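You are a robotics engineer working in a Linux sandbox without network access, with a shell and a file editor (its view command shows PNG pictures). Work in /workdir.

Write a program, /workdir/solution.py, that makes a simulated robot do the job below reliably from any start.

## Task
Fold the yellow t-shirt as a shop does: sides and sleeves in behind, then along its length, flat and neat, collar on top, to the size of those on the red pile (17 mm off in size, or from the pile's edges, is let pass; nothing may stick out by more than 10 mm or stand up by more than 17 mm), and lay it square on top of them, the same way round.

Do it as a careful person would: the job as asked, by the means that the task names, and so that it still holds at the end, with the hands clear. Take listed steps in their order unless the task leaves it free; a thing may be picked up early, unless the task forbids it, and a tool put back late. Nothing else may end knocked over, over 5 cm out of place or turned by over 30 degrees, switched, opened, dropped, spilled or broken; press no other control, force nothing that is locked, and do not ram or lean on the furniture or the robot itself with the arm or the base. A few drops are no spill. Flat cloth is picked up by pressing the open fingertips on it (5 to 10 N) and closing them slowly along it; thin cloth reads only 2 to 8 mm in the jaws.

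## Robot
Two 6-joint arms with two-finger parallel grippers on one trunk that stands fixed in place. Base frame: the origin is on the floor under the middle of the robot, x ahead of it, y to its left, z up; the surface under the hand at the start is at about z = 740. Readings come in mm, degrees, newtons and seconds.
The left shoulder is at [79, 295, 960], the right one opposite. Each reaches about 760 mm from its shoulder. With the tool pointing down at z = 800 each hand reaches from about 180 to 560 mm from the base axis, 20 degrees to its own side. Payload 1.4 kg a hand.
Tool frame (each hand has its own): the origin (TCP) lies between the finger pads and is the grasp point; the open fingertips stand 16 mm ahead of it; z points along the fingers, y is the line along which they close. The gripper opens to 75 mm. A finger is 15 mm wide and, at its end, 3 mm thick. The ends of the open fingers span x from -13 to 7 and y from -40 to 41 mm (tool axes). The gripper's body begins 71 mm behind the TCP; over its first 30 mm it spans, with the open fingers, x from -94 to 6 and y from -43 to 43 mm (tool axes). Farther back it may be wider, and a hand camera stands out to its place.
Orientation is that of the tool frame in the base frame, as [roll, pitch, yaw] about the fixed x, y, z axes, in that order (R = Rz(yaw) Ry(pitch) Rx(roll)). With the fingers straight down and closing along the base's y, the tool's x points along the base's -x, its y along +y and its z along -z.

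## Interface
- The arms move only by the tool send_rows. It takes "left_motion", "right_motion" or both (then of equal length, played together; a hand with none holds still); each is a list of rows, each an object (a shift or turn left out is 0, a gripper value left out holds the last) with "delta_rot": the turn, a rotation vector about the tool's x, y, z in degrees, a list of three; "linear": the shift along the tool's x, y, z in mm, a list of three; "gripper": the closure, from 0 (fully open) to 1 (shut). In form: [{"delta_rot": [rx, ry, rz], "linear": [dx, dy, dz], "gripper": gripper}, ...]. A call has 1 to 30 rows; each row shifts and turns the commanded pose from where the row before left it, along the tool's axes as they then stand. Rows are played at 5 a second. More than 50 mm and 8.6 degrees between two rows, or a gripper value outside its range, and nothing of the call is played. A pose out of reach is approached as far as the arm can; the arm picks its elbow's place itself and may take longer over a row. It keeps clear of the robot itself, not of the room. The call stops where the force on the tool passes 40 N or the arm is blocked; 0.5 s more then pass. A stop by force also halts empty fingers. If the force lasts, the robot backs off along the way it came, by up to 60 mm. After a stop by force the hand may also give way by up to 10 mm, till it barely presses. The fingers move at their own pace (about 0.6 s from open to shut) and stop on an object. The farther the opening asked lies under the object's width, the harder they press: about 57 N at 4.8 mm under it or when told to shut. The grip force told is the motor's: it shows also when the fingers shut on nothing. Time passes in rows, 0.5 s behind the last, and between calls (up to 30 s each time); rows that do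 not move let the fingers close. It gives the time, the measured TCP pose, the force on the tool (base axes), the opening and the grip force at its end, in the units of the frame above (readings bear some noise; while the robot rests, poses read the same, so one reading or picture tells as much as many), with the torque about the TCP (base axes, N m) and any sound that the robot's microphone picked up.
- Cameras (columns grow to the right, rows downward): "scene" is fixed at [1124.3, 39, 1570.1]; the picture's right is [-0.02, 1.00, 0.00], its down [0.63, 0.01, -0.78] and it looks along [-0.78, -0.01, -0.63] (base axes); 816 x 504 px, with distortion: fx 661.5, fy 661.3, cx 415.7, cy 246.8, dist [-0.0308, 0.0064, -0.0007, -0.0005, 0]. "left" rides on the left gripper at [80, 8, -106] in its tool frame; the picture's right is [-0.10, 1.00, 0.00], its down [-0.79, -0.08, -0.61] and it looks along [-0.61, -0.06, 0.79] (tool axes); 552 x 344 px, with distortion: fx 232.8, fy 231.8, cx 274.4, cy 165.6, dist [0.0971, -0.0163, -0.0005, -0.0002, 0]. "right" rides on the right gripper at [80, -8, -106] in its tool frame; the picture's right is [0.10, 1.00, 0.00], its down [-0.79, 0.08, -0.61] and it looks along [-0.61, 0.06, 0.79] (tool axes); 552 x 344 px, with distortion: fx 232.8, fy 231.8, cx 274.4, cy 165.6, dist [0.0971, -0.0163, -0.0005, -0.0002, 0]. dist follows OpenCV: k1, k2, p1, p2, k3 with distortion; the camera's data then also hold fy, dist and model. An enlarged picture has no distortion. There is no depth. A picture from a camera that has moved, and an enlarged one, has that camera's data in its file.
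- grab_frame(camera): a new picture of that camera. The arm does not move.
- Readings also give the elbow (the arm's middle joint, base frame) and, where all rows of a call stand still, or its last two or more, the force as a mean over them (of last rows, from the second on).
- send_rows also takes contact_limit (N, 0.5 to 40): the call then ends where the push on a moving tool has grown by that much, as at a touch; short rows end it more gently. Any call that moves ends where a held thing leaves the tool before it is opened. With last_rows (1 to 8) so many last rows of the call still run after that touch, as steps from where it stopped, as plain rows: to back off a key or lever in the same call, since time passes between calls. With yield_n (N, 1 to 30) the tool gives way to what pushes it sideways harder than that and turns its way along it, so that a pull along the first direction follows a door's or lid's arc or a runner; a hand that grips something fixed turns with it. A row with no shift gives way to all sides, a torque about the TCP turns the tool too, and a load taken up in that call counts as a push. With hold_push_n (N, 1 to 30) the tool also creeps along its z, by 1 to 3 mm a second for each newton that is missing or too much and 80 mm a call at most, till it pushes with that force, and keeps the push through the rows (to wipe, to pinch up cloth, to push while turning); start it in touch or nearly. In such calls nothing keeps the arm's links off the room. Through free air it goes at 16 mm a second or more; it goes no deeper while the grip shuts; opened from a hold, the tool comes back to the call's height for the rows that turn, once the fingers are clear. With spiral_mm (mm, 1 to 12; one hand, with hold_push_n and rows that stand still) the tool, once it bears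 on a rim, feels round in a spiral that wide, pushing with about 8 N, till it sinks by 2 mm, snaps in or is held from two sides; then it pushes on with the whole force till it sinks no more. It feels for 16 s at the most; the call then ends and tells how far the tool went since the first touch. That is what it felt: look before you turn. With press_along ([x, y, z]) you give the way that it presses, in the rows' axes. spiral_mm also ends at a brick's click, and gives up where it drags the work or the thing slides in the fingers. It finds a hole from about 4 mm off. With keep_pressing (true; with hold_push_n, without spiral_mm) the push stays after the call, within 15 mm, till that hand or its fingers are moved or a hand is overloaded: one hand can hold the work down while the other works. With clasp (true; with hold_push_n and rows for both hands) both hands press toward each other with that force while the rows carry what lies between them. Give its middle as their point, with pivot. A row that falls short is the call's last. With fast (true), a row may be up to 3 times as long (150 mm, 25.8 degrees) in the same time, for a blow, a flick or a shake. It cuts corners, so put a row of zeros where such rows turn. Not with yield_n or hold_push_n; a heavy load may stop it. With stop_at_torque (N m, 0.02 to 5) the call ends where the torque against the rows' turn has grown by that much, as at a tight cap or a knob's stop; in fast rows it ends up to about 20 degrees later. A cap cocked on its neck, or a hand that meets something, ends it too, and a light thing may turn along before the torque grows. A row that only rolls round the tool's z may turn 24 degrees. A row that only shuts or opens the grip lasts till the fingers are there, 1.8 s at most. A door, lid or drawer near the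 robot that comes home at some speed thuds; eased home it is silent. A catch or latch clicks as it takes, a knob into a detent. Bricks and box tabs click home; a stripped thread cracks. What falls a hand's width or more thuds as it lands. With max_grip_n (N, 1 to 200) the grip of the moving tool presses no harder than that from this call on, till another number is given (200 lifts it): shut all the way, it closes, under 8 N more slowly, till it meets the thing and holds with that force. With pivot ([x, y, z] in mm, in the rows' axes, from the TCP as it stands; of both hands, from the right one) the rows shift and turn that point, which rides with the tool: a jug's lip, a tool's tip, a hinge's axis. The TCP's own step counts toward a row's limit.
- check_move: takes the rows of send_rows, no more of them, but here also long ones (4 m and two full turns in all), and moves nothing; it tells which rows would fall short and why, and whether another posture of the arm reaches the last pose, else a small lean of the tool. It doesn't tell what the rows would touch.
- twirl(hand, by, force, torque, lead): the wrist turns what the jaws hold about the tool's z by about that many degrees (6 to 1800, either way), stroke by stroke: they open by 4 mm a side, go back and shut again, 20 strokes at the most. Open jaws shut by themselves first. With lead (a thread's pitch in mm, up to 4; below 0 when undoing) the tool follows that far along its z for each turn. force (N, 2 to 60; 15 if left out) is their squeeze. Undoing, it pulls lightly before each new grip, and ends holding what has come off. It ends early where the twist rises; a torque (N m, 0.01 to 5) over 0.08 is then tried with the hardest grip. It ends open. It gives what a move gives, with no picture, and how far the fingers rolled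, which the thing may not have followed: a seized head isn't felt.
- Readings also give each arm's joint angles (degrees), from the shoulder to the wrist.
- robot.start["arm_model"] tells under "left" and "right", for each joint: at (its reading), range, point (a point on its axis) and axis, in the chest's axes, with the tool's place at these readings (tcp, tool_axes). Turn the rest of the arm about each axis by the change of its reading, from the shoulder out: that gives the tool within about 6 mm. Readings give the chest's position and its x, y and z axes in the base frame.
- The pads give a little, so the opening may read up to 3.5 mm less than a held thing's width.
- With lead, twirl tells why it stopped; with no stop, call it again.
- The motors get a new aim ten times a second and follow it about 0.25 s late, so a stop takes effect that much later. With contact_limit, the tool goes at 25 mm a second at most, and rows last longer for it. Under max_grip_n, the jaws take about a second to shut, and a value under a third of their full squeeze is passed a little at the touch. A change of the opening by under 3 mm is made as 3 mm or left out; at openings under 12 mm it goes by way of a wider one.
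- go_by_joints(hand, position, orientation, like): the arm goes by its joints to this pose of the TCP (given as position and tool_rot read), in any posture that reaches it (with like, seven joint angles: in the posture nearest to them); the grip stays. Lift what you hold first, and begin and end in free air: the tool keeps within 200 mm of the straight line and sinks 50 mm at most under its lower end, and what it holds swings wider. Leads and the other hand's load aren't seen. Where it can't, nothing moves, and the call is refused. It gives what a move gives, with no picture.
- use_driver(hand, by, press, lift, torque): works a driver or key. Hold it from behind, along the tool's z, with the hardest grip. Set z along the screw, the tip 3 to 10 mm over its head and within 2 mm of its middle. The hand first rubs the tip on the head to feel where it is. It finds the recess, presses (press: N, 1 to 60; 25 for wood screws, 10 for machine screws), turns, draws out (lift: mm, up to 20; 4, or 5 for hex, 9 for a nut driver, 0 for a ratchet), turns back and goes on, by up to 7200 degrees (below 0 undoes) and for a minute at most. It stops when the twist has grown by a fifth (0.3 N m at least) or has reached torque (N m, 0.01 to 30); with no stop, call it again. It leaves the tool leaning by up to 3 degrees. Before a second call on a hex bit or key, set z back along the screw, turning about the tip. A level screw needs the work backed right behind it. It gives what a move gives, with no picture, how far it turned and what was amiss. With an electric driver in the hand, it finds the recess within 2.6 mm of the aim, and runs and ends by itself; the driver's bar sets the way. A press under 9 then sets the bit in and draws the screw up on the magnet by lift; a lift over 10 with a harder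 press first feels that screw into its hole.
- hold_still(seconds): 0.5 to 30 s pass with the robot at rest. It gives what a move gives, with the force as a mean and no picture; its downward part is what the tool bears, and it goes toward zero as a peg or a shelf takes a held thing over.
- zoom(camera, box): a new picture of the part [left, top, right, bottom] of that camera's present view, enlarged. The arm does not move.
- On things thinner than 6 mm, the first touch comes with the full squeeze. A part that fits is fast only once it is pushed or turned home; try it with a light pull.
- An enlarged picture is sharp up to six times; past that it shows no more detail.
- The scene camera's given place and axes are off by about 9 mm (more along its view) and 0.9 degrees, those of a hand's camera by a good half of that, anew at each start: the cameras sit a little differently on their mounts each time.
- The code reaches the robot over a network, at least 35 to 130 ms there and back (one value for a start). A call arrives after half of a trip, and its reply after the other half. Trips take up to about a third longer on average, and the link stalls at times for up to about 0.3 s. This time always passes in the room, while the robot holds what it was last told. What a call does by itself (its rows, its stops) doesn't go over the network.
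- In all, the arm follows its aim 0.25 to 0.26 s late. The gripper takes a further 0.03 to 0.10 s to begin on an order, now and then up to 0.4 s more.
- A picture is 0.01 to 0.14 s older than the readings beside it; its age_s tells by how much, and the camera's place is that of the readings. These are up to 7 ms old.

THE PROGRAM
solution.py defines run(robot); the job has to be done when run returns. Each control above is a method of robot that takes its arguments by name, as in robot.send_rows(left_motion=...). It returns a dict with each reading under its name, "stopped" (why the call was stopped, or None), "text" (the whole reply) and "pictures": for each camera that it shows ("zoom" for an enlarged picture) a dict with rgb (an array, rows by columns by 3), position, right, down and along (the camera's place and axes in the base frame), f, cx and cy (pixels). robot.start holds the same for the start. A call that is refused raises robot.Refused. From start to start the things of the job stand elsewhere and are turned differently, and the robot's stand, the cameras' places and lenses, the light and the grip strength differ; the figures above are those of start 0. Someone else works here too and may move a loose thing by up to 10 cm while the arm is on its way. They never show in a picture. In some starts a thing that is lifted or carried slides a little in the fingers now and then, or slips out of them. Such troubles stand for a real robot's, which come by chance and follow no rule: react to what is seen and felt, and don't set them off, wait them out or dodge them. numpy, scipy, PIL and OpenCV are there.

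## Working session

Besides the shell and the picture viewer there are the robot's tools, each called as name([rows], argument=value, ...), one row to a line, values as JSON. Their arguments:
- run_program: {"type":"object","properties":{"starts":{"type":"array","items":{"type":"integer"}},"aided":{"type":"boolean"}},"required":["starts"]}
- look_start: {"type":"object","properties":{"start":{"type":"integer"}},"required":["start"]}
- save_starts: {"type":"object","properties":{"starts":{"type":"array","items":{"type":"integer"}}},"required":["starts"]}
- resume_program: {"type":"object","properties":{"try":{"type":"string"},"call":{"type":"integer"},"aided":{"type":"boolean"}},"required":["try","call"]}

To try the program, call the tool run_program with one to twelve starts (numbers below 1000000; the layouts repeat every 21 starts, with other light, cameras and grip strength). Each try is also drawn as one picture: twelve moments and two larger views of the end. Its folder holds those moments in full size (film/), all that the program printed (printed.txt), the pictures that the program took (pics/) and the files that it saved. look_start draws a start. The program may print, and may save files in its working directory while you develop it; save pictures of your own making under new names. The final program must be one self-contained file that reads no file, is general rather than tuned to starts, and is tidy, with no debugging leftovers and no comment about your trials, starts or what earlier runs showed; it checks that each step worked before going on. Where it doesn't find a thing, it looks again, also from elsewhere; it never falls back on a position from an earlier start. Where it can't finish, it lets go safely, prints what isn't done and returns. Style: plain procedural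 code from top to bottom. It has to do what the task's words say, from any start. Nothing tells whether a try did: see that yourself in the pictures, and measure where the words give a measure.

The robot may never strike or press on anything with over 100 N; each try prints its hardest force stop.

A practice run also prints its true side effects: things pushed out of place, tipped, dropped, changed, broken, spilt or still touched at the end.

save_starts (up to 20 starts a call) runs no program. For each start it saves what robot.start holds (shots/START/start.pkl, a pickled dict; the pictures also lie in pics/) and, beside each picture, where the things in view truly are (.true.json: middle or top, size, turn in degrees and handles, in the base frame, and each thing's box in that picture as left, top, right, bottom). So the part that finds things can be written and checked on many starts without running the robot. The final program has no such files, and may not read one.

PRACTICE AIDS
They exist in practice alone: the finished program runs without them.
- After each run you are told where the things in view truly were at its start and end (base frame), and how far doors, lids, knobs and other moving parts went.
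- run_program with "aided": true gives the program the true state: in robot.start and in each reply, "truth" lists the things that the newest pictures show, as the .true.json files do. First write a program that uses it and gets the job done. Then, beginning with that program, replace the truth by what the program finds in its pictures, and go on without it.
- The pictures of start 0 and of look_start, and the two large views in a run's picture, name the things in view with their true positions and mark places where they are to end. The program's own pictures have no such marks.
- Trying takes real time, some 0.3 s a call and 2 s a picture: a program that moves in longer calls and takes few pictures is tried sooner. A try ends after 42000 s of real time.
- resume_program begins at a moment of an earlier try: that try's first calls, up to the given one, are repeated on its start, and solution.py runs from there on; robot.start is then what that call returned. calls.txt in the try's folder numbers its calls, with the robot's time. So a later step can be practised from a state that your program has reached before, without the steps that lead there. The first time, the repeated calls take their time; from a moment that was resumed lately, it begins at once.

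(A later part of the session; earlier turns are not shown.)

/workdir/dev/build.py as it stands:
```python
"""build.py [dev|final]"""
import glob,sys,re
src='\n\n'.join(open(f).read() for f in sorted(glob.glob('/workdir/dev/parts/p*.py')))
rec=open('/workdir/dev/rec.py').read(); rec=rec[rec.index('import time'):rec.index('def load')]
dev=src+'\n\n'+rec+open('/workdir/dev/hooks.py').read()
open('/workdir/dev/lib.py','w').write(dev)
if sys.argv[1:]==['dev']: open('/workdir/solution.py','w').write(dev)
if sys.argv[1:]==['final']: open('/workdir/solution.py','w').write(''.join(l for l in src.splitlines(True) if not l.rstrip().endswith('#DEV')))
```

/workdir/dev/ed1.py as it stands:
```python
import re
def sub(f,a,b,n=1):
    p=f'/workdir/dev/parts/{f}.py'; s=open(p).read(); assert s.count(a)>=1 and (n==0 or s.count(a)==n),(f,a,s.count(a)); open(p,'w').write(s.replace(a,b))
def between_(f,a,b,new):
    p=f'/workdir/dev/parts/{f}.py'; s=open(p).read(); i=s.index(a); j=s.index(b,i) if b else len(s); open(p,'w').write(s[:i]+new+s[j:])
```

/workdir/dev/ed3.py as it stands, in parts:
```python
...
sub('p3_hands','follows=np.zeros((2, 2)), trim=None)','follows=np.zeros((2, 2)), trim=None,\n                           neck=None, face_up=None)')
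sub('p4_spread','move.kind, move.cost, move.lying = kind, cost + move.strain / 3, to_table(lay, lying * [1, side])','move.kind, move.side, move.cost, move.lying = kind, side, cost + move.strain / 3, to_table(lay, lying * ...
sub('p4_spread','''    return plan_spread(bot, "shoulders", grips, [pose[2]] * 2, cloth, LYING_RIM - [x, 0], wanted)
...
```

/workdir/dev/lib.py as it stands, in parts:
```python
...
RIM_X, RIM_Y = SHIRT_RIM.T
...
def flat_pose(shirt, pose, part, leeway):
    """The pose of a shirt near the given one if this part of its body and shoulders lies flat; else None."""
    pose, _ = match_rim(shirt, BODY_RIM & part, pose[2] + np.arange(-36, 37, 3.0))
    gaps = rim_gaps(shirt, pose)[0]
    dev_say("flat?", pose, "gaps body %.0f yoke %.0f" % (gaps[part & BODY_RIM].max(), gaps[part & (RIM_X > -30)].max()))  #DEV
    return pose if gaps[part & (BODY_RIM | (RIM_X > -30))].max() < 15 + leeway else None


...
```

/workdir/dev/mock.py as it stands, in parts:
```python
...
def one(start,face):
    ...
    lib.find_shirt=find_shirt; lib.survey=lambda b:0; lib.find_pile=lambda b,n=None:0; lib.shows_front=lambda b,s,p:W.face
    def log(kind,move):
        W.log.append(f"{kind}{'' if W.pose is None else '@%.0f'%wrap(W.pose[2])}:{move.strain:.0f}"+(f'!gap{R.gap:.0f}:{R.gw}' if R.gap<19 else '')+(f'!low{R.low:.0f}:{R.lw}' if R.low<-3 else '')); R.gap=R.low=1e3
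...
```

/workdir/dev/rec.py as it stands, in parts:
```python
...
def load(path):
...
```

```bash
cd /workdir/dev; cat parts/p2_sight.py
```

```text
# ---------------------------------------------------------------- cameras

TABLE_TINT = np.array([0.175, 0.125])                    # log green over red, and over blue
# What the open and the shut gripper hide in the left hand's picture; the right hand's is its mirror image.
GRIPPER_OUTLINE = np.array([[205, 128], [228, 135], [228, 272], [268, 272], [272, 240], [328, 240], [316, 135],
                            [340, 118], [385, 175], [455, 225], [508, 288], [462, 344], [120, 344], [58, 280],
                            [110, 220], [170, 178]])
SHUT_OUTLINE = np.array([[255, 122], [294, 122], [355, 205], [415, 255], [450, 344], [99, 344], [134, 255], [190, 205]])
FINGERTIPS = np.array([[1.5, -39.5, 0], [1.5, 39.5, 0]])  # from the tip, with the gripper open
# Expected errors of an arm, in the order of arm_model, and their spread.
ARM_ERRORS = np.r_[np.zeros(6), 0, 0.05, 0.05, 0.3, 0.2, 0.2, 0, 0.1, 0.1, 0.1, 0.1, 0.15, np.zeros(9), 0, -0.9]
ARM_SPREAD = np.r_[[0.35] * 3, 2.5, 2, 2.5, 1e-3, 0.03, 0.04, 0.12, 0.15, 0.1, 1e-3, [0.05] * 5, [4] * 3, [0.35] * 3,
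                   [20] * 3, 0.25, 0.3]
MID_POSTURE = np.array([0.0, 30, 105, 45, 90, 0])        # here the readings place the tip best
SCENE_SPREAD = np.r_[[7.0] * 3, [0.7] * 3]


def gripper_mask(hand, shut=False):
    x, y = (SHUT_OUTLINE if shut else GRIPPER_OUTLINE).T
    return cv2.fillPoly(np.zeros((344, 552), np.uint8), [np.c_[x if hand == "left" else 549 - x, y]], 1) > 0


def tints(rgb):
    level = np.log(cv2.GaussianBlur(rgb.astype(np.float32), (0, 0), 0.7) + 4)
    return level[..., 1] - level[..., 0], level[..., 1] - level[..., 2], np.exp(level[..., 1])


def colour_cast(rgb):
    """A camera's cast, judged by the green of the table."""
    over_red, over_blue, light = tints(rgb)
    table = (over_red + over_blue > 0.2) & (over_red > 0.06) & (over_blue > 0) & (light > 70)
    if table.sum() < 500:
        return np.zeros(2)
    return np.array([np.median(over_red[table]), np.median(over_blue[table])]) - TABLE_TINT


def colour_masks(rgb, cast):
    """Three layers: where a picture shows the table, the yellow shirt and the red shirts."""
    over_red, over_blue, light = tints(rgb)
    over_red, over_blue = over_red - cast[0], over_blue - cast[1]
    table = (over_red + over_blue > 0.16) & (over_red > -0.01) & (over_blue > 0.02) & (over_blue < 0.33) & (light > 45)
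    yellow = (over_blue >= 0.33) & (over_red > -0.08 - 0.3 * over_blue) & (over_red < 0.1)
    red = (over_red < -0.25) & (over_blue < 0.12)
    return np.dstack([table, yellow, red]).astype(np.uint8) * 255


def rays(lens, pixels):
    """Directions, in the camera's axes, in which these pixels look."""
    matrix = np.array([[lens["f"], 0, lens["cx"]], [0, lens.get("fy", lens["f"]), lens["cy"]], [0, 0, 1]])
    flat = cv2.undistortPoints(np.asarray(pixels, float).reshape(-1, 1, 2), matrix,
                               np.asarray(lens.get("dist", np.zeros(5)), float))
    return unit(at_height(flat[:, 0], 1.0))


def pixels_of(lens, points):
    """Where points, given in the camera's axes, show in its picture."""
    x, y = (np.clip(points[..., i] / np.maximum(points[..., 2], 1e-3), -3, 3) for i in (0, 1))
    k1, k2, p1, p2 = (float(k) for k in lens.get("dist", np.zeros(5))[:4])
    r2 = np.minimum(x * x + y * y, 3)
    bulge = 1 + k1 * r2 + k2 * r2 * r2
    return np.stack([lens["cx"] + lens["f"] * (x * bulge + 2 * p1 * x * y + p2 * (r2 + 2 * x * x)),
                     lens["cy"] + lens.get("fy", lens["f"]) * (y * bulge + p1 * (r2 + 2 * y * y) + 2 * p2 * x * y)], -1)


def on_level(place, directions, z):
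    return (place + directions * (z - place[2]) / np.minimum(directions[..., 2:], -1e-3))[..., :2]


def told_pose(picture):
    axes = np.c_[picture["right"], picture["down"], picture["along"]]
    return np.array(picture["position"], float), Rotation.from_matrix(axes).as_matrix()


def table_rim(lens, table, hidden):
    """Short stretches of the table's rim in a picture, each as the rays to its two ends."""
    _, labels, stats, _ = cv2.connectedComponentsWithStats(cv2.morphologyEx(table, cv2.MORPH_OPEN, disk(2)))
    table = ((stats[:, 4] > 1500)[labels] & (labels > 0)).astype(np.uint8)
    contours = [c[:, 0] for c in cv2.findContours(table, cv2.RETR_EXTERNAL, cv2.CHAIN_APPROX_NONE)[0]]
    if not contours:
        return np.zeros((0, 2, 3))
    usable = np.pad(~hidden[4:-4, 4:-4], 4)
    ends = [rays(lens, ndimage.gaussian_filter1d(c.astype(float), 2, axis=0, mode="wrap")[::12]) for c in contours]
    flat = [(e[:, :2] / e[:, 2:] * lens["f"]).astype(np.float32) for e in ends]
    hull = cv2.convexHull(np.vstack(flat))
    stretches = []
    for contour, end, points in zip(contours, ends, flat):
        good = usable[contour[::12, 1], contour[::12, 0]] & [cv2.pointPolygonTest(hull, p.tolist(), True) < 4 for p in points]
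        stretches.append(np.stack([end[:-1], end[1:]], 1)[good[:-1] & good[1:]])
    return np.vstack(stretches)


def fingertip_pixels(bot, hand):
    """Where the open fingertips show: the tops of what stays dark in all of a hand's pictures. NaN if unclear."""
    place, axes = bot.mounts[hand]
    found = np.full((2, 2), np.nan)
    for finger, (x, y) in enumerate(pixels_of(bot.lenses[hand], (FINGERTIPS - place) @ axes).astype(int)):
        light = np.percentile([view.rgb[y - 24:y + 24, x - 28:x + 28, 1] for view in bot.views if view.camera == hand], 75, 0)
        labels, _ = ndimage.label(light < (np.median(light[:8]) + np.percentile(light[-8:], 15)) / 2)
        rows, columns = np.nonzero((labels > 0) & (labels == labels[-1, light[-1].argmin()]))
        if len(rows) > 20 and rows[0] > 0:
            found[finger] = x - 28 + columns[:5].mean(), y - 24.5 + rows[:5].mean()
    return found


def whole_view(bot, camera, picture):
    """A camera's whole picture, with its colours sorted and the marks in it that serve to calibrate."""
    lens = {key: picture[key] for key in ("f", "fy", "cx", "cy", "dist") if key in picture}
    view = SimpleNamespace(camera=camera, lens=lens, rgb=picture["rgb"], told=told_pose(picture), nudge=np.zeros(3),
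                           masks=colour_masks(picture["rgb"], bot.casts[camera]))
    hidden = np.zeros(view.rgb.shape[:2], bool)
    if camera in HANDS:
        hidden = gripper_mask(camera, bot.reply[camera + "_gripper_width"] < 25)
        view.q = read_joints(bot.reply, camera)
        view.torques = weight_torques(AS_TOLD[camera], view.q)
    view.rim = table_rim(view.lens, view.masks[..., 0].copy(), hidden)
    view.masks[hidden] = 0
    return view


def snap(bot, camera):
    return whole_view(bot, camera, bot.robot.grab_frame(camera=camera)["pictures"][camera])


def camera_pose(bot, view, arm=None):
    """The true place and axes of the camera that took a view."""
    if view.camera not in HANDS:
        return view.told[0] + bot.scene_errors[:3], view.told[1] @ twist(bot.scene_errors[3:] + view.nudge)
    arm = arm or bot.arms[view.camera]
    tip, tool = tip_pose(arm, view.q + joint_error(arm, view.torques))
    place, axes = bot.mounts[view.camera]
    return tip + tool @ (place + arm.camera_shift), tool @ axes @ twist(arm.camera_turn + view.nudge)


# ---------------------------------------------------------------- calibration on the table's rim

# Postures, the same for both arms, that work every joint while the cameras see the table.
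SURVEY = np.array([[-45.0, -5, 135, 10, 120, -105], [-25, 30, 40, 55, 65, -105], [15, 35, 60, 75, 65, -90],
                   [25, 10, 35, 80, 85, -80], [0, 30, 75, 50, 60, -60], [-50, 25, 95, 80, 45, -30],
                   [35, -15, 75, 75, 65, -35], [20, 0, 90, 70, 55, 5], [30, -15, 105, 80, 100, 40],
                   [10, 50, 40, 60, 110, 70]])[::-1]


def rim_on_table(bot, view):
    """Middles and outward bearings of a view's stretches of rim."""
    place, axes = camera_pose(bot, view)
    ends = on_level(place, view.rim @ axes.T, bot.table_z)
    return ends.mean(1), bearing(ends[:, 1] - ends[:, 0]) - 90


def rim_sides(bot, view):
    return np.round((rim_on_table(bot, view)[1] - bot.table[0]) / 90).astype(int) % 4


def guess_table(bot):
    """The table as its turn and the distances of its four edges from the origin."""
    middles, outward = (np.concatenate(x) for x in zip(*(rim_on_table(bot, view) for view in bot.views)))
    middles, outward = middles[length(middles) < 1600], outward[length(middles) < 1600]
    if len(middles) < 40:
        raise GiveUp("the table's edges were not found")
    angle = max(range(-45, 45), key=lambda a: np.exp(-(wrap(outward - a, 90) / 5) ** 2).sum())
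    reaches = []
    for side in angle + 90 * np.arange(4):
        along = np.abs(wrap(outward - side)) < 15
        reaches.append(np.median(middles[along] @ heading(side)) if along.sum() > 5 else 3000.0)
    bot.table = np.array([angle] + reaches)


def rim_misfit(place, axes, rim, sides, table, table_z):
    """By what angle, in radians, rays to the rim from cameras at these places miss the table's edges."""
    outward = table[0] + 90 * sides
    normals = unit(np.cross(at_height(heading(outward) * table[1 + sides, None], table_z) - place, at_height(heading(outward + 90), 0)))
    return ((axes @ rim[..., None])[..., 0] * normals).sum(1)


def calibrate(bot, tolerances):
    """Fit the errors of both arms and all cameras, and the table's place, to the rim and fingertips seen so far."""
    spread = np.r_[ARM_SPREAD, ARM_SPREAD, SCENE_SPREAD, 20, [300] * 4, 1.5]
    expected = np.r_[ARM_ERRORS, ARM_ERRORS, np.zeros(6), bot.table, TABLE_HEIGHT]
    owned = {"left": np.arange(29), "right": np.arange(29, 58), "scene": np.arange(58, 64)}
    x = np.r_[bot.errors, bot.table, bot.table_z]

    def misfit(x, camera):
        views = [view for view in bot.views if view.camera == camera]
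        errors, firm = x[owned[camera]], []
        if camera in HANDS:
            arm, (place, axes) = arm_model(camera, errors), bot.mounts[camera]
            fingertips = pixels_of(bot.lenses[camera], (FINGERTIPS - place - arm.camera_shift) @ axes @ twist(arm.camera_turn))
            off_reading = tip_pose(arm, as_true(arm, MID_POSTURE))[0] - tip_pose(AS_TOLD[camera], MID_POSTURE)[0]
            firm = np.r_[np.nan_to_num(fingertips - bot.fingertips[camera]).ravel(), off_reading / 3]
            places, turns = camera_pose(bot, SimpleNamespace(camera=camera, nudge=0, q=np.array([view.q for view in views]),
                                                             torques=np.array([view.torques for view in views])), arm)
        else:
            places, turns = (np.array([views[0].told[0] + errors[:3]]), np.array([views[0].told[1] @ twist(errors[3:])]))
        owner = np.repeat(np.arange(len(views)), [len(view.rim) for view in views])
        rim = np.vstack([view.rim[:, 0] for view in views])
        return np.r_[rim_misfit(places[owner], turns[owner], rim, sides[camera], x[64:69], x[69]) * views[0].lens["f"], firm]

    for tolerance in tolerances:
        sides = {camera: np.concatenate([rim_sides(bot, view) for view in bot.views if view.camera == camera]) for camera in owned}
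        normal, gradient = np.eye(len(x)), (x - expected) / spread
        for camera, own in owned.items():
            now = misfit(x, camera)
            slopes = np.zeros((len(now), len(x)))
            for column in np.r_[own, 64:70]:
                slopes[:, column] = (misfit(x + 1e-4 * spread * (np.arange(len(x)) == column), camera) - now) / 1e-4
            weights = 0.5 / tolerance ** 2 / (1 + (now / tolerance) ** 2) ** 2
            weights[len(sides[camera]):] = 1 / (1 + (now[len(sides[camera]):] / 15) ** 2)
            normal += slopes.T * weights @ slopes
            gradient += slopes.T * weights @ now
        x = x - spread * np.linalg.solve(normal, gradient)
        set_errors(bot, x[:64])
        bot.table, bot.table_z = x[64:69], x[69]


def set_errors(bot, errors):
    bot.errors, bot.scene_errors = errors, errors[58:]
    bot.arms = {"left": arm_model("left", errors[:29]), "right": arm_model("right", errors[29:58])}


def settle_view(bot, view):
    """Take out what play in the joints has left of a single view's error."""
    sides = rim_sides(bot, view)

    def misfit(nudge):
        view.nudge = nudge
        return np.r_[rim_misfit(*camera_pose(bot, view), view.rim[:, 0], sides, bot.table, bot.table_z) * view.lens["f"], nudge / 0.2]

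    view.nudge = least_squares(misfit, np.zeros(3), loss="cauchy", f_scale=1.5, max_nfev=12).x


def table_room(bot, points):
    """How far points lie inside the table's rim."""
    return (bot.table[1:] - points @ heading(bot.table[0] + 90 * np.arange(4)).T).min(-1)


def wake(robot):
    """All that the program knows about the robot, set up from the start's readings."""
    start = robot.start
    bot = SimpleNamespace(robot=robot, reply=start, aim={hand: read_joints(start, hand) for hand in HANDS}, aim_lost=set(),
                          table=None, table_z=TABLE_HEIGHT, pile=None, mounts={}, lenses={}, fingertips={},
                          casts={camera: colour_cast(picture["rgb"]) for camera, picture in start["pictures"].items()})
    set_errors(bot, np.r_[ARM_ERRORS, ARM_ERRORS, np.zeros(6)])
    for hand in HANDS:
        tip, tool = tip_pose(AS_TOLD[hand], bot.aim[hand])
        place, axes = told_pose(start["pictures"][hand])
        bot.mounts[hand] = tool.T @ (place - tip), tool.T @ axes
        bot.lenses[hand] = start["pictures"][hand]
    bot.views = [whole_view(bot, camera, picture) for camera, picture in start["pictures"].items()]
    bot.lookouts = {hand: lookouts(hand) for hand in HANDS}
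    return bot


def survey(bot):
    for posture in SURVEY:
        travel(bot, {hand: posture for hand in HANDS}, FULL_OPENING)
        bot.views += [snap(bot, hand) for hand in HANDS]
    bot.fingertips = {hand: fingertip_pixels(bot, hand) for hand in HANDS}
    guess_table(bot)
    calibrate(bot, (20, 12, 7, 4, 2, 1.2, 1))


# ---------------------------------------------------------------- the table seen from above

CELL = 2.0
MAP_ORIGIN = np.array([-200.0, -900.0])
MAP_SHAPE = (600, 900)


def map_points(cells):
    return MAP_ORIGIN + CELL * np.asarray(cells, float)


def map_value(layer, points):
    return ndimage.map_coordinates(layer, np.moveaxis((points - MAP_ORIGIN) / CELL, -1, 0), order=1, output=float, mode="nearest")


def lookouts(hand):
    """Postures from which a hand can look, high above the table and on its own side of the robot."""
    q = np.random.default_rng(0).uniform([-75, -30, 30, 30, 35, -110], [45, 60, 130, 82, 145, 110], (12000, 6))
    balls = arm_balls(AS_TOLD[hand], q)
    tip, tool = tip_pose(AS_TOLD[hand], q)
    return q[(room_around(balls, 930) > 10) & (tip[:, 2] > 930) & ((SIDE[hand] * balls[..., 1] - BALL_RADII).min(1) > 20)
             & (SIDE[hand] * tip[:, 1] > 60) & (balls[:, 5:, 0].min(1) > 90) & (tool[:, 2, 2] < -0.6)][:2500]


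def sight_quality(bot, hand, postures, points):
    """How well a hand's camera sees each point from each posture: 0 for not at all, 1 for straight from above."""
    tip, tool = tip_pose(bot.arms[hand], postures)
    place = tip + tool @ bot.mounts[hand][0]
    sight = points - place[:, None]
    clear = np.pad(~ndimage.binary_dilation(gripper_mask(hand), iterations=5)[10:-10, 10:-10], 10)
    x, y = np.moveaxis(np.clip(pixels_of(bot.lenses[hand], sight @ (tool @ bot.mounts[hand][1])), 0, [551, 343]).astype(int), -1, 0)
    seen = clear[y, x]
    for z in PLATFORM[:, 2]:
        crossing = place[:, None, :2] + sight[..., :2] * (z - place[:, None, 2:]) / sight[..., 2:]
        seen &= ((crossing < PLATFORM[0, :2]) | (crossing > PLATFORM[1, :2])).any(-1)
    return seen * (0.3 + 0.7 * (sight[..., 2] / length(sight)) ** 2)


def look_at(bot, points, views, hands=HANDS):
    """New views of places on the table, from the postures that add most to the given views.

    Gives none where these already show the places about as well as they can be seen.
    """
    points = at_height(points[np.linspace(0, len(points) - 1, 120).astype(int)], bot.table_z)
    quality = {hand: sight_quality(bot, hand, bot.lookouts[hand], points) for hand in hands}
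    covered = {hand: np.zeros(len(points)) for hand in HANDS}
    for view in views:
        if view.camera in HANDS:
            seen = sight_quality(bot, view.camera, as_true(bot.arms[view.camera], view.q)[None], points)[0]
            covered[view.camera] = np.maximum(covered[view.camera], seen)
    best = np.max([quality[hand].max(0) for hand in hands], 0)
    if len(views) > 3 and (np.maximum(*covered.values()) < 0.78 * best).sum() < 2:
        return []
    goals = {}
    for hand in sorted(hands, key=lambda h: -quality[h].sum(1).max()):
        gain = (np.maximum(quality[hand] - np.maximum(*covered.values()), 0) ** 1.5
                + 0.1 * np.maximum(quality[hand] - covered[hand], 0) + 0.02 * quality[hand]).sum(1)
        goals[hand] = bot.lookouts[hand][gain.argmax()]
        covered[hand] = np.maximum(covered[hand], quality[hand][gain.argmax()])
    travel(bot, goals, FULL_OPENING)
    if hands == HANDS:
        regain_aim(bot)
    new = [snap(bot, hand) for hand in hands]
    if len(bot.views) < 50 and hands == HANDS:
        bot.views += new
        calibrate(bot, (1,))
    for view in new:
        settle_view(bot, view)
    return new


def seen_at(bot, view, layer, points):
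    """What a layer of a view shows at a grid of points in space; 0 outside the picture."""
    place, axes = camera_pose(bot, view)
    pixels = pixels_of(view.lens, (points - place.astype(np.float32)) @ axes.astype(np.float32))
    return cv2.remap(layer, pixels.astype(np.float32), None, cv2.INTER_LINEAR)


def colour_map(bot, views, colour, z):
    """The largest patch at height z that some view shows in a colour (1 yellow, 2 red) and none shows as bare.

    The far scene camera counts only where the hands' cameras show nothing.
    """
    points = at_height(map_points(np.moveaxis(np.indices(MAP_SHAPE), 0, -1)), z).astype(np.float32)
    near, far = np.zeros((2,) + MAP_SHAPE + (3,), bool)
    for view in views:
        shown = near if view.camera in HANDS else far
        shown |= seen_at(bot, view, view.masks, points) > [230, 127, 127]
    shown = np.where(cv2.morphologyEx(near.any(-1).astype(np.uint8), cv2.MORPH_CLOSE, disk(12))[..., None], near, far)
    bare = shown[..., 0] | (shown[..., 2] if colour == 1 and z > bot.pile.top else False)
    patch = shown[..., colour] & ~bare & (table_room(bot, points[..., :2]) > (12 if colour == 2 else -8))
    patch = cv2.morphologyEx(patch.astype(np.uint8), cv2.MORPH_CLOSE, disk(1))
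    labels, count = ndimage.label(cv2.morphologyEx(patch, cv2.MORPH_OPEN, disk(1)))
    largest = 1 + np.argmax(np.bincount(labels.ravel(), minlength=2)[1:])
    return ndimage.binary_fill_holes(labels == largest)


def outline_of(patch):
    """The rim of a patch as points 4 mm apart, counter-clockwise."""
    contour = max(cv2.findContours(patch.astype(np.uint8), cv2.RETR_EXTERNAL, cv2.CHAIN_APPROX_NONE)[0], key=len)
    ring = map_points(ndimage.gaussian_filter1d(contour[:, 0, ::-1].astype(float), 1.3, axis=0, mode="wrap"))
    along = np.r_[0, np.cumsum(length(np.diff(ring, axis=0)))]
    return np.stack([np.interp(np.arange(0, along[-1], 4.0), along, x) for x in ring.T], 1)


def shape_of(patch):
    """A patch with its outline, its cells and a map of the distance from it (below 0 inside)."""
    inside, outside = (cv2.distanceTransform(x.astype(np.uint8), cv2.DIST_L2, 5) for x in (patch, ~patch))
    return SimpleNamespace(patch=patch, outline=outline_of(patch), points=map_points(np.argwhere(patch)),
                           distance=CELL * np.where(patch, 0.5 - inside, outside - 0.5))


def find_patch(bot, colour, z, near, name):
    """Look for a coloured thing round the points `near`, or all over the table; look again till it is seen whole."""
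    everywhere = np.mgrid[100:800:35, -750:750:35].reshape(2, -1).T.astype(float)
    everywhere = everywhere[table_room(bot, everywhere) > 0]
    views, shape = [], None
    for _ in range(6):
        new = look_at(bot, everywhere if near is None else near, views)
        if not new:
            break
        views += new if views else [snap(bot, "scene")] + new
        patch = colour_map(bot, views, colour, z)
        shape = shape_of(patch) if patch.sum() * CELL ** 2 > 8000 else None
        near = None if shape is None else map_points(np.argwhere(np.abs(shape.distance - 10) < 15))
    if shape is None:
        raise GiveUp(f"the {name} was not found")
    shape.views = views
    return shape
```

```bash
cd /workdir/dev; cat parts/p1_arm.py | sed -n 100,215p; cat t_pile4.py; cat py; ls /workdir/runs | tail -60 | tr '\n' ' '
```

```text
def joint_error(arm, torques):
    """How far the joints truly stand from their readings."""
    return arm.offset + arm.sag * torques + arm.play * np.tanh(torques / 0.05)


def pushing(arm, q, force):
    """The joint aim with which the soft arm, held at q, pushes its tip with this force."""
    points, axes, tip, _ = arm_chain(arm, q)
    return q + np.degrees((np.cross(tip[..., None, :] - points, force) * axes).sum(-1) / 1000 / STIFFNESS)


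def as_read(arm, q):
    return q - joint_error(arm, weight_torques(arm, q))


def as_true(arm, q):
    return q + joint_error(arm, weight_torques(arm, q))


def read_joints(reply, hand):
    tool = Rotation.from_euler("xyz", reply[hand + "_tool_rot"], degrees=True).as_matrix()
    return joints_for(AS_TOLD[hand], reply[hand + "_position"] - tool @ TIP_TO_TCP, tool)


def joints_now(bot, hand):
    return as_true(bot.arms[hand], read_joints(bot.reply, hand))


def joints_aimed(bot, hand):
    return as_true(bot.arms[hand], bot.aim[hand])


def tip_now(bot, hand):
    return tip_pose(bot.arms[hand], joints_now(bot, hand))[0]


def row_steps(hand, path):
    """Shifts and turns of the TCP, in its own axes, along a path of joint angles."""
    tip, tool = tip_pose(AS_TOLD[hand], path)
    back = np.swapaxes(tool[:-1], 1, 2)
    shifts = (back @ np.diff(tip + tool @ TIP_TO_TCP, axis=0)[..., None])[..., 0]
    return shifts, Rotation.from_matrix(back @ tool[1:]).as_rotvec(degrees=True)


def play(bot, paths, openings=(), speed=220.0):
    """Move the hands together through true joint angles, with an opening (or None) for each step.

    Steps too long for one row at this speed (mm a second, one for all steps or for each) are divided.
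    Tells whether the move ran to its end.
    """
    count = max(len(path) for path in paths.values())
    paths = {hand: np.vstack([bot.aim[hand], as_read(bot.arms[hand], np.array(path))])[np.minimum(np.arange(count + 1), len(path))]
             for hand, path in paths.items()}
    parts = np.ones(count, int)
    for hand, path in paths.items():
        beyond_reach = np.maximum(JOINT_LOW[2] - path[1:, 2:3], 0)
        path[1:] = np.clip(path[1:] + beyond_reach * [0, -0.5, 1, -0.5, 0, 0], JOINT_LOW, JOINT_HIGH - 1.5)
        shifts, turns = row_steps(hand, path)
        parts = np.maximum(parts, np.ceil(np.maximum(5 * length(shifts) / speed, length(turns) / 17) - 0.1).astype(int))
    rows = {}
    for hand, path in paths.items():
        fine = np.vstack([path[:1]] + [between(a, b, n) for a, b, n in zip(path, path[1:], parts)])
        rows[hand] = [{"linear": s.tolist(), "delta_rot": t.tolist()} for s, t in zip(*row_steps(hand, fine))]
        for index, opening in zip(np.cumsum(parts) - parts, openings):
            if opening is not None:
                rows[hand][index]["gripper"] = float(1 - opening / FULL_OPENING)
        bot.aim[hand] = path[-1]
    fast = any(length(row["linear"]) > 49.9 or length(row["delta_rot"]) > 8.55 for hand in rows for row in rows[hand])
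    for first in range(0, parts.sum(), 30):
        bot.reply = bot.robot.send_rows(**{hand + "_motion": rows[hand][first:first + 30] for hand in rows}, fast=bool(fast))
        if bot.reply["stopped"] or "out of reach" in bot.reply["text"]:
            for hand in rows:
                bot.aim[hand] = read_joints(bot.reply, hand)
                bot.aim_lost.add(hand)
            return False
    return True


def shortfall(gaps):
    """By how much the gaps along each way (the last axis) get smaller than nothing and than they are at its ends."""
    return np.maximum(np.minimum(np.minimum(gaps[..., 0], gaps[..., -1]), 0)[..., None] - gaps, 0).max(-1)


def travel(bot, goals, opening=None):
    """Bring hands through free air to these joint angles, by a way on which the arms meet nothing."""
    ways, balls, costs = {}, {}, {}
    for hand, arm in bot.arms.items():
        start = joints_aimed(bot, hand)
        goal = goals.get(hand, start)
        detours = np.random.default_rng(0).normal([0, -10, 0, 0, 0, 0], [22, 18, 18, 20, 15, 10], (150, 6))
        vias = np.vstack([(start + goal) / 2, start, goal, (start + goal) / 2 + detours, start + detours[:40], goal + detours[:40]])
        vias = np.clip(vias, JOINT_LOW + 4, JOINT_HIGH - 4) if hand in goals else start[None]
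        q = np.swapaxes(np.concatenate([np.linspace(start, vias, 9), between(vias, goal, 8)]), 0, 1)
        own = arm_balls(arm, q)
        cost = (shortfall(room_around(own, bot.table_z + 60) - 5) + shortfall(tip_pose(arm, q)[0][..., 2] - bot.table_z - 130)
                + (np.diff(q, axis=1) ** 2).sum((1, 2)) / 500)
        kept = np.unique(np.r_[np.argsort(cost)[:90:3], np.arange(min(len(q), 3))])
        ways[hand], balls[hand], costs[hand] = q[kept], own[kept], cost[kept]
    total = costs["left"][:, None] + costs["right"] + shortfall(room_between(balls["left"][:, None], balls["right"]) - 28)
    best = dict(zip(HANDS, np.unravel_index(total.argmin(), total.shape)))
    return play(bot, {hand: ways[hand][best[hand], [4, 8, 12, 16]] for hand in goals}, [opening], 480)


def regain_aim(bot):
    """After a move that was cut short the commanded pose is unknown: command a known one."""
    for hand in sorted(bot.aim_lost):
        tip, tool = tip_pose(AS_TOLD[hand], bot.aim[hand])
        try:
            bot.reply = bot.robot.go_by_joints(hand=hand, position=(tip + tool @ TIP_TO_TCP).tolist(),
                                               orientation=Rotation.from_matrix(tool).as_euler("xyz", degrees=True).tolist(),
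                                               like=bot.reply[hand + "_joint angles"])
            bot.aim_lost.discard(hand)
        except bot.robot.Refused:
            bot.aim[hand] = read_joints(bot.reply, hand)
from dbg import *
import glob,os,lib,io,contextlib
from multiprocessing import Pool
def one(r):
    R=Replay(os.path.basename(r)); bot=wake(R); survey(bot)
    seen=find_patch(bot,2,bot.table_z+33,None,'red')
    red=next((t for e in R.L if e[3].get('truth') for t in e[3]['truth'] if 'red' in t['name'] and t['centre'][2]>760),None)
    true=np.r_[red['centre'][:2],red['yaw']+90.]; out=[]
    for zs in ((33,),(22,33,44),(27,35,43),(30,40)):
        sh=shape_of(np.any([colour_map(bot,seen.views,2,bot.table_z+z) for z in zs],0)); pose,size=measure_folded(sh,true[2])
        out.append(np.r_[from_table(true,pose[:2]),wrap(pose[2]-true[2]),size])
    def seams_ahead(bot, views, pose):
        grid = at_height(to_table(pose, np.moveaxis(np.mgrid[5:80, -65:66], 0, -1)), bot.table_z + 42).astype(np.float32)
        seams = []
        for view in views:
            red = cv2.erode(seen_at(bot, view, view.masks, grid)[..., 2], disk(12)) > 127
            level = cv2.GaussianBlur(np.log(seen_at(bot, view, view.rgb, grid).sum(-1, dtype=np.float32) + 4), (0, 0), 2)
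            seams.append(cv2.morphologyEx(level, cv2.MORPH_BLACKHAT, disk(10))[red])
        return np.mean(np.concatenate(seams) ** 2)**.5
    return os.path.basename(r),np.array(out),[1000*seams_ahead(bot,seen.views[1:],moved(pose,0,0,a)) for a in(0,180)],len(seen.views),bot.table_z
def safe(r):
    try: return one(r)
    except Exception as e: return None
with Pool(2) as p: res=[x for x in p.map(safe,sorted(glob.glob('/workdir/runs/01[67]_*'))) if x]
for n,o,s,v,z in res: print(n,v,'%.1f'%z,np.array(s),*o)
A=np.array([o for _,o,*_ in res]); print(A.mean(0)); print(A.std(0))
#!/bin/sh
PYTHONPATH=$PYTHONPATH:/workdir/dev exec python3 "$@"
007_start4 007_start5 007_start6 007_start7 007_start8 007_start9 008_start1 009_start1 010_start1 010_start10 010_start12 010_start15 010_start18 010_start2 010_start4 010_start5 010_start6 010_start7 010_start8 010_start9 011_start12 012_start12 013_start12 014_start12 015_start12 016_start0 016_start10 016_start12 016_start16 016_start2 016_start20 016_start4 016_start5 016_start6 016_start7 016_start8 016_start9 017_start1 017_start10 017_start12 017_start15 017_start2 017_start3 017_start4 017_start5 017_start6 017_start7 017_start8 017_start9 018_start2 019_start2 020_start2 021_start2 022_start2 023_start2 024_start2 025_start2 026_start2 027_start2 028_start2 
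```

```bash
cd /workdir/dev; python3 - <<'E'
from ed1 import *
sub('p4_spread','gaps[part & (RIM_X > -30)].max()))','gaps[part & (RIM_X > -30)].max(initial=-99)))')
E
python3 build.py; time ./py mock.py 2u 13d; TUG=1 ./py mock.py 2u 13d
```

```text
2 up 30s T163 line:0 ends:1 shoulders@165:1 shoulders@-26:1 side@-26:1 SLIDE@43:4 side@43:0 SLIDE@138:3 SLIDE@178:1 length@-2:1 tow(167,262,-0)@-6:1 nudge@-2:0 pat@-2:0
13 dn 36s T149 line:0 ends:1 shoulders@-145:4 side@-145:2 SLIDE@146:3!low-5:slide<sl[6]T SLIDE@116:1 side@116:2 SLIDE@-169:2 length@11:7 SLIDE@-56:0 tow(103,249,-0)@-57:1 nudge@-56:1 pat@-56:0
2 up 25s T161 line:0 ends:1 shoulders@165:1 shoulders@-26:1 shoulders@-19:3 side@-19:1 SLIDE@43:1 side@43:0 SLIDE@178:4 length@-2:1 tow(167,263,0)@-1:1 pat@-1:0
13 dn 34s T165 line:0 ends:1 shoulders@-145:4 tug@-145:1 side@-145:2 SLIDE@146:3!low-5:slide<sl[6]T SLIDE@116:1 side@116:2 SLIDE@-169:2 length@11:7 SLIDE@-56:0 tow(103,249,-0)@-63:1 nudge@-56:0 pat@-56:0
real	0m36.471s
user	1m2.035s
sys	0m4.572s
```

```bash
cd /workdir/dev; time ./py mock.py $(seq 0 20) > /tmp/mock_all.txt 2>&1; cat /tmp/mock_all.txt | cut -c1-420
```

```text
Still running in the background as job /tmp/bash_jobs.1000/079d19d8db25 (pid 6479).
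```

```bash
cat /tmp/mock_all.txt | cut -c1-420; ps aux | grep mock | head
```

```text
0 up 25s T163 line:0 ends:1 shoulders@165:2 shoulders@-34:1 side@-34:1 SLIDE@-114:2 side@-114:1 SLIDE@-173:1 length@7:5 SLIDE@44:0 tow(120,250,0)@48:0 nudge@44:2 pat@44:0
0 dn 22s T151 line:0 ends:1 shoulders@157:1 side@157:4!gap-12:let_go<carry_out[2] SLIDE@-113:4!low-8:slide<sl[5]T side@-113:1 SLIDE@-173:1 length@7:5 SLIDE@44:0 tow(121,251,0)@41:0 nudge@44:0 pat@44:0
1 up 25s T150 line:0 ends:1 shoulders@169:1 shoulders@-11:1 side@-11:3!gap6:let_go<carry_out[0] SLIDE@33:1 side@33:1 SLIDE@161:2 length@-19:2 SLIDE@-19:1 tow(113,247,-0)@-20:0 pat@-20:0
1 dn 17s T123 line:0 ends:1 shoulders@154:1 side@154:2!gap16:travel<come_down[7] SLIDE@-154:1 side@-154:4!gap10:travel<come_down[7] length@26:5 SLIDE@-19:1 tow(113,246,0)@-21:0 pat@-21:0
2 up 30s T163 line:0 ends:1 shoulders@165:1 shoulders@-26:1 side@-26:1 SLIDE@43:4 side@43:0 SLIDE@138:3 SLIDE@178:1 length@-2:1 tow(167,262,-0)@-6:1 nudge@-2:0 pat@-2:0
2 dn 18s T137 line:0 ends:1 shoulders@158:2 side@158:3 SLIDE@-122:1 side@-122:1 SLIDE@178:1 length@-2:1 tow(166,263,0)@-0:1 nudge@-2:0 pat@-2:0
3 up 34s T175 line:0 ends:1 shoulders@-154:3 shoulders@41:1 side@41:1 SLIDE@-11:3!low-12:slide<sl[6]T SLIDE@-41:1 side@-41:1 SLIDE@-130:2 SLIDE@-169:1 length@11:6 SLIDE@-41:0 tow(113,256,0)@-35:1 nudge@-41:1 pat@-41:0
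3 dn 28s T155 line:0 ends:1 shoulders@-146:4 side@-146:3 SLIDE@146:3 SLIDE@116:1 side@116:2 SLIDE@-168:2 length@12:6 SLIDE@-41:0 tow(112,256,-0)@-39:1 nudge@-41:0 pat@-41:0
4 up 24s T163 line:0 ends:1 shoulders@171:0 shoulders@-8:3 side@-8:1 SLIDE@36:1 side@36:2 SLIDE@171:4 length@-9:3 SLIDE@14:1 tow(124,255,-0)@10:0 nudge@14:0 pat@14:0
4 dn 19s T134 line:0 ends:1 shoulders@156:1 side@156:3!gap16:travel<come_down[7] SLIDE@-128:1 side@-128:0 SLIDE@-166:1 length@14:1 tow(246,256,0)@8:2 nudge@14:0 pat@14:0
5 up 26s T159 line:0 ends:1 shoulders@175:1 shoulders@-9:1 side@-9:2!gap18:let_go<carry_out[2] SLIDE@32:1 side@32:1 SLIDE@175:4 length@-5:2 SLIDE@10:1 tow(123,250,-0)@8:0 nudge@10:0 pat@10:0
5 dn 17s T134 line:0 ends:1 shoulders@-155:2 side@-155:3!gap5:travel<come_down[7] SLIDE@152:1 side@152:3!gap11:travel<come_down[10] length@-28:5 SLIDE@10:1 tow(124,250,0)@11:0 nudge@10:0 pat@10:0
6 up 21s T149 line:0 ends:1 shoulders@171:2 shoulders@-11:4 side@-11:1 SLIDE@40:1 side@40:0 SLIDE@175:6!low-10:slide<sl[22]T length@-5:3 tow(233,300,-8)@3:3 nudge@3:0 pat@3:0
6 dn 20s T138 line:0 ends:1 shoulders@163:1 side@163:4 SLIDE@-124:2 side@-124:0 SLIDE@-177:1 length@3:1 tow(231,277,0)@1:1 nudge@3:0 pat@3:0
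7 up 24s T158 line:0 ends:1 shoulders@169:1 shoulders@-18:1 side@-18:2 SLIDE@35:1 side@35:1 SLIDE@170:4 length@-10:2 SLIDE@-2:2 tow(132,265,-0)@-7:0 nudge@-2:0 pat@-2:0
7 dn 17s T135 line:0 ends:1 shoulders@154:1 side@154:2!gap11:travel<come_down[7] SLIDE@-152:1 side@-152:3!gap-3:travel<come_down[11] length@28:5 SLIDE@-2:1 tow(113,264,-0)@-2:0 nudge@-2:0 pat@-2:0
8 up 30s T162 line:0 ends:1 shoulders@169:1 shoulders@-23:1 side@-23:1 SLIDE@41:3 side@41:0 SLIDE@131:5 SLIDE@-161:2 length@19:2 tow(181,252,0)@18:1 nudge@19:0 pat@19:0
8 dn 18s T133 line:0 ends:1 shoulders@161:1 side@161:2 SLIDE@-123:1 side@-123:0 SLIDE@-161:1 length@19:1 tow(181,251,-0)@16:1 nudge@19:0 pat@19:0
9 up 33s T158 line:0 ends:1 shoulders@165:1 shoulders@-16:1 side@-16:1!gap15:let_go<carry_out[0] SLIDE@38:1 side@38:1 SLIDE@153:2 SLIDE@-165:3 length@15:2 tow(287,262,-8)@29:4 nudge@23:0 pat@23:0
9 dn 14s T125 line:0 ends:1 shoulders@157:1 side@157:4!gap3:travel<come_down[7] SLIDE@-150:1 side@-150:2!gap8:travel<come_down[5] length@30:3 tow(293,299,7)@33:4 nudge@23:0 pat@23:0
10 up 25s T158 line:1 ends:1 shoulders@164:0 shoulders@-17:1 side@-17:1 SLIDE@36:1 side@36:1 SLIDE@179:7 length@-1:2 SLIDE@14:1 tow(149,261,0)@16:1 nudge@14:0 pat@14:0
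10 dn 16s T123 line:1 ends:1 shoulders@157:1 side@157:3!gap16:travel<come_down[7] SLIDE@-151:1 side@-151:3 length@29:4 SLIDE@14:0 tow(148,261,-0)@10:0 pat@10:0
11 up 25s T140 line:0 ends:1 shoulders@156:1 shoulders@-34:1 side@-34:2 SLIDE@-113:2!low-13:slide<sl[2]P side@-113:1 SLIDE@-180:1 length@0:6 SLIDE@45:0 tow(71,241,0)@48:2 pat@48:0
11 dn 24s T126 line:0 ends:1 shoulders@156:1 side@156:3 SLIDE@-120:3!gap17:travel<come_down[7]!low-26:travel<come_down[7]P side@-120:1 SLIDE@180:1 length@-0:6 SLIDE@46:0 tow(57,255,1)@47:2 pat@47:0
12 up 29s T157 line:1 ends:1 shoulders@172:1 shoulders@-12:1 side@-12:2 SLIDE@39:1 side@39:1 SLIDE@-178:4 length@2:2 SLIDE@9:1 tow(115,248,-0)@11:0 nudge@9:0 pat@9:0
12 dn 19s T131 line:1 ends:1 shoulders@157:1 side@157:3!gap6:travel<come_down[7] SLIDE@-156:1 side@-156:3!gap4:travel<come_down[7] length@24:3 SLIDE@9:1 tow(137,264,-0)@5:1 nudge@9:0 pat@9:0
13 up 34s T170 line:0 ends:1 shoulders@-153:3 shoulders@35:1 side@35:2 SLIDE@-41:5!low-10:slide<sl[6]T side@-41:1 SLIDE@-130:3 SLIDE@-169:1 length@11:9 SLIDE@-56:0 tow(103,249,-0)@-49:1 nudge@-56:1 pat@-56:0
13 dn 31s T149 line:0 ends:1 shoulders@-145:4 side@-145:2 SLIDE@146:3!low-5:slide<sl[6]T SLIDE@116:1 side@116:2 SLIDE@-169:2 length@11:7 SLIDE@-56:0 tow(103,249,-0)@-57:1 nudge@-56:1 pat@-56:0
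14 up 361s T1916 line:1 ends:1 shoulders@142:1 shoulders@138:1 shoulders@145:1 line:0 ends:1 shoulders@139:1 shoulders@141:1 shoulders@137:1 line:0 ends:1 shoulders@140:1 shoulders@142:1 shoulders@143:1 line:0 ends:1 shoulders@143:1 shoulders@140:1 shoulders@141:1 line:0 ends:1 shoulders@138:1 shoulders@140:1 shoulders@141:1 line:0 ends:1 shoulders@141:1 shoulders@139:1 shoulders@136:1 line:0 ends:1 shoulders@140:1 s
14 dn 24s T83 line:1 ends:1 shoulders@127:3 SLIDE@120:2 SLIDE@110:1 side@110:1 FAIL spoilt ["the shirt is not folded: the arms can't reach round it"]
15 up 20s T156 line:0 ends:1 shoulders@167:1 shoulders@-9:4 side@-9:1 SLIDE@41:1 side@41:1 SLIDE@176:4 length@-4:2 tow(55,277,-0)@-2:1 nudge@-4:0 pat@-4:0
15 dn 17s T122 line:0 ends:1 shoulders@160:1 side@160:4 SLIDE@-124:1 side@-124:0 SLIDE@176:1 length@-4:2 tow(54,277,0)@-3:1 pat@-3:0
16 up 610s T1905 line:0 ends:2 line:1 ends:2 line:1 ends:2 line:1 ends:2 line:1 ends:2 line:1 ends:2 line:1 ends:2 line:1 ends:2 line:1 ends:2 line:1 ends:2 line:1 ends:2 line:1 ends:2 line:1 ends:2 line:1 ends:2 line:1 ends:2 line:1 ends:2 line:1 ends:2 line:1 ends:2 line:1 ends:2 line:1 ends:2 line:1 ends:2 line:1 ends:2 line:1 ends:2 line:1 ends:2 line:1 ends:2 line:1 ends:2 line:1 ends:2 line:1 ends:2 line:1 ends
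agent     6611  0.0  0.0   4320  2688 ?        S    12:04   0:00 grep mock
```

```bash
pkill -f mock.py; cd /workdir/dev; sed -i "s/    def log(kind,move):/    def log(kind,move):\n        if len(W.log)>17: raise GiveUp('long')/" mock.py; cut -c1-260 /tmp/mock_14_False.txt | head -60; python3 - <<'E'
import pickle
L=pickle.load(open('/workdir/dev/layouts.pkl','rb'))
for s in (0,11,14,16,17,19,13,2): print(s,L[s])
E
grep -n PLATFORM parts/p1_arm.py | head -3
```

```text
MOVE line strain 1.5 cost 0.0 [360.  200.  267.5] left [398.8 476.8 741.2]->[360. 200. 755.] jaws [51.8 -3.4] lean [10.  0.] 
   got left [-12.9  -8.2 -15.4] w3 
   laid left [-1.5 -1.  -0. ] w3 
MOVE ends strain 1.0 cost 2.7 [580. 300. 350.] right [360.5 206.7 744. ]->[538.   61.9 755. ] jaws [116.2 100.6] lean [35. 30.] left [379.1 659.9 741.2]->[622.  538.1 755. ] jaws [87.3 72.1] lean [10. 30.] 
   got right [-21.7 -32.6 -43.9] w3 left [-10.8 -13.9 -24.3] w3 
   laid right [-2.6 -3.8  0. ] w3 left [-1.3 -1.6 -0. ] w3 
neck? 0.60 [ 344.9  212.  -156.3]
flat? [ 162.6  371.2 -190. ] gaps body 19 yoke -99
flat? [ 161.1  363.2 -189.9] gaps body 169 yoke 169
shoulders at -65.08 158.60000000000002 [[ -68.4  156.6]
 [ -55.5 -163.8]]
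MOVE shoulders strain 3.1 cost 39.6 [420. 340. 125.] right [470.4  96.1 744. ]->[285.4 245.8 755. ] jaws [-166.3  121.1] lean [35.  35.5] left [330.  384.3 740. ]->[554.6 434.2 755. ] jaws [-166.3  119.7] lean [ 0. 15.] 
   got right [-18.  -23.8 -38.4] w3 left [-11.3   1.3  -9.5] w3 
   laid right [-2.1 -2.8 -0. ] w3 left [-1.3  0.2 -0. ] w3 
neck? 0.68 [ 402.5  369.1 -232.8]
flat? [ 401.2  369.  -232.4] gaps body 1 yoke -99
flat? [ 401.   369.5 -232.4] gaps body 0 yoke -0
sleeves [array([-122. ,  243.1]), array([-123.3, -243.3])] neck [-1.3 -0.9]
try at [ 401.   369.5 -232.4] strain 1.0 rough 15.3
make way [ 401.   369.5 -232.4] -> [286.8 680.7 110. ] share 0.45
MOVE slide strain 1.6 cost 0.0 [ 348.4  511.7 -240.3] left [526.  371.2 744.9]->[472.4 496.1 744.9] jaws [112.6 104.7] lean [7.5 7.5] right [443.9 150.1 747.5]->[360.6 288.5 748.7] jaws [157.6 149.7] lean [30.  42.5] 
   slid left [-13.2   6.9 -14.4] w75.0 right [-24.8 -15.3 -36.7] w75.0 
flat? [ 348.8  512.  -240.4] gaps body 0 yoke -0
try at [ 348.8  512.  -240.4] strain 104.2 rough 18.4
make way [ 348.8  512.  -240.4] -> [286.8 680.5 110. ] share 1
MOVE slide strain 1.3 cost 0.0 [ 286.8  680.5 -250. ] left [407.6 459.1 744.6]->[336.  618.6 744.9] jaws [134.6 125. ] lean [5.  7.5] right [446.9 136.5 747.5]->[321.1 293.9 748.5] jaws [164.6 155. ] lean [30. 40.] 
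   slid left [ -8.4   5.7 -11. ] w75.0 right [-23.9 -16.3 -34.9] w75.0 
flat? [ 286.9  680.4 -250. ] gaps body 0 yoke 0
try at [ 286.9  680.4 -250. ] strain 0.9 rough 2.1
MOVE side strain 0.9 cost 0.0  left [116. 496. 743.]->[316.6 569.1 762. ] jaws [-160.  -163.6] lean [25.  0.] right [296. 240. 744.]->[358.6 262.8 762. ] jaws [-160.  -157.4] lean [35. 45.] 
   got left [ -4.8  18.5 -18. ] w3 right [-11.6 -34.  -42.7] w3 
   laid left [-7.6 17.5 -0. ] w3 right [ 22.3 -21.7  -0. ] w3 
   trim {'left': array([0., 0., 0.]), 'right': array([0., 0., 0.])} {'left': array([-0.,  0., -0.]), 'right': array([0., 0., 0.])}
   trimmed {'left': array([-0.,  0., -0.]), 'right': array([0., 0., 0.])}
flat? [ 288.2  681.1 -250.2] gaps body 7 yoke 0
edge 1 at collar 95 hem 94 rough 0.3
try at [ 288.2  681.1 -250.2] strain 115.2 rough 57.4
0 {'table': array([  45.,  945.,  957., -157.,  765.]), 'est': None, 'red': [{'name': 'folded red t-shirt', 'centre': [627.0, -184.0, 771.0], 'size': [189.0, 229.0, 21.0], 'yaw': -46.0, 'tilt': 0, 'foot_top_z': [761.0, 782.0], 'box': [26, 185, 144, 261]}, {'name': 'folded red t-shirt', 'centre': [625.0, -184.0, 750.0], 'size': [189.0, 229.0, 21.0], 'yaw': -48.0, 'tilt': 0, 'foot_top_z': [738.0, 762.0], 'box': [41, 174, 152, 221]}], 'yellow': [426.0, 78.0, 773.0]}
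11 {'table': array([  45.,  996., 1011., -209.,  712.]), 'est': None, 'red': [], 'yellow': [414.0, 140.0, 773.0]}
14 {'table': array([  45., 1091., 1200., -306.,  515.]), 'est': None, 'red': [{'name': 'folded red t-shirt', 'centre': [614.0, 161.0, 771.0], 'size': [189.0, 229.0, 21.0], 'yaw': -40.0, 'tilt': 0, 'foot_top_z': [761.0, 782.0], 'box': [209, 207, 283, 281]}, {'name': 'folded red t-shirt', 'centre': [610.0, 165.0, 750.0], 'size': [189.0, 229.0, 21.0], 'yaw': -43.0, 'tilt': 0, 'foot_top_z': [738.0, 762.0], 'box': [211, 195, 282, 236]}], 'yellow': [329.0, 418.0, 772.0]}
16 {'table': array([  45., 1040., 1205., -256.,  513.]), 'est': None, 'red': [{'name': 'folded red t-shirt', 'centre': [543.0, 71.0, 771.0], 'size': [189.0, 229.0, 21.0], 'yaw': -56.0, 'tilt': 0, 'foot_top_z': [761.0, 782.0], 'box': [83, 158, 183, 231]}, {'name': 'folded red t-shirt', 'centre': [542.0, 69.0, 750.0], 'size': [189.0, 229.0, 21.0], 'yaw': -59.0, 'tilt': 0, 'foot_top_z': [738.0, 762.0], 'box': [88, 146, 190, 191]}], 'yellow': [333.0, 381.0, 772.0]}
17 {'table': array([  45., 1045., 1158., -256.,  567.]), 'est': None, 'red': [{'name': 'folded red t-shirt', 'centre': [646.0, 93.0, 771.0], 'size': [189.0, 229.0, 21.0], 'yaw': -30.0, 'tilt': 0, 'foot_top_z': [761.0, 782.0], 'box': [211, 245, 237, 291]}, {'name': 'folded red t-shirt', 'centre': [639.0, 99.0, 750.0], 'size': [189.0, 229.0, 21.0], 'yaw': -33.0, 'tilt': 0, 'foot_top_z': [738.0, 762.0], 'box': [213, 236, 236, 255]}], 'yellow': [367.0, 345.0, 773.0]}
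19 {'table': array([ -45., 1040., 1279., -257.,  463.]), 'est': None, 'red': [{'name': 'folded red t-shirt', 'centre': [209.0, -594.0, 771.0], 'size': [189.0, 229.0, 21.0], 'yaw': -157.0, 'tilt': 0, 'foot_top_z': [761.0, 782.0]}, {'name': 'folded red t-shirt', 'centre': [214.0, -587.0, 750.0], 'size': [189.0, 229.0, 21.0], 'yaw': -160.0, 'tilt': 0, 'foot_top_z': [738.0, 762.0]}], 'yellow': [371.0, -346.0, 773.0]}
13 {'table': array([ -45., 1039., 1265., -258.,  467.]), 'est': None, 'red': [{'name': 'folded red t-shirt', 'centre': [116.0, -514.0, 771.0], 'size': [189.0, 229.0, 21.0], 'yaw': -146.0, 'tilt': 0, 'foot_top_z': [761.0, 782.0]}, {'name': 'folded red t-shirt', 'centre': [114.0, -513.0, 750.0], 'size': [189.0, 229.0, 21.0], 'yaw': -149.0, 'tilt': 0, 'foot_top_z': [738.0, 762.0]}], 'yellow': [377.0, -372.0, 773.0]}
2 {'table': array([-1.27042277e-01,  9.87765916e+02,  1.31020003e+03, -2.06922439e+02,
        4.13796965e+02]), 'est': namespace(pose=array([ 422.59573364, -260.18383789,   88.15109253]), size=array([184.17774963, 222.61857605]), top=np.float64(782.1182440167565)), 'red': [{'name': 'folded red t-shirt', 'centre': [426.0, -261.0, 771.0], 'size': [189.0, 229.0, 21.0], 'yaw': -92.0, 'tilt': 0, 'foot_top_z': [761.0, 782.0], 'box': [-29, 88, 76, 204]}, {'name': 'folded red t-shirt', 'centre': [425.0, -260.0, 750.0], 'size': [189.0, 229.0, 21.0], 'yaw': -95.0, 'tilt': 0, 'foot_top_z': [738.0, 762.0], 'box': [-29, 78, 84, 190]}], 'yellow': [394.0, 143.0, 772.0]}
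10:PLATFORM = np.array([[-60.0, -420, 833], [180, 420, 893]])
83:    outside = np.maximum(np.maximum(PLATFORM[0] - balls, balls - PLATFORM[1]), 0)
```

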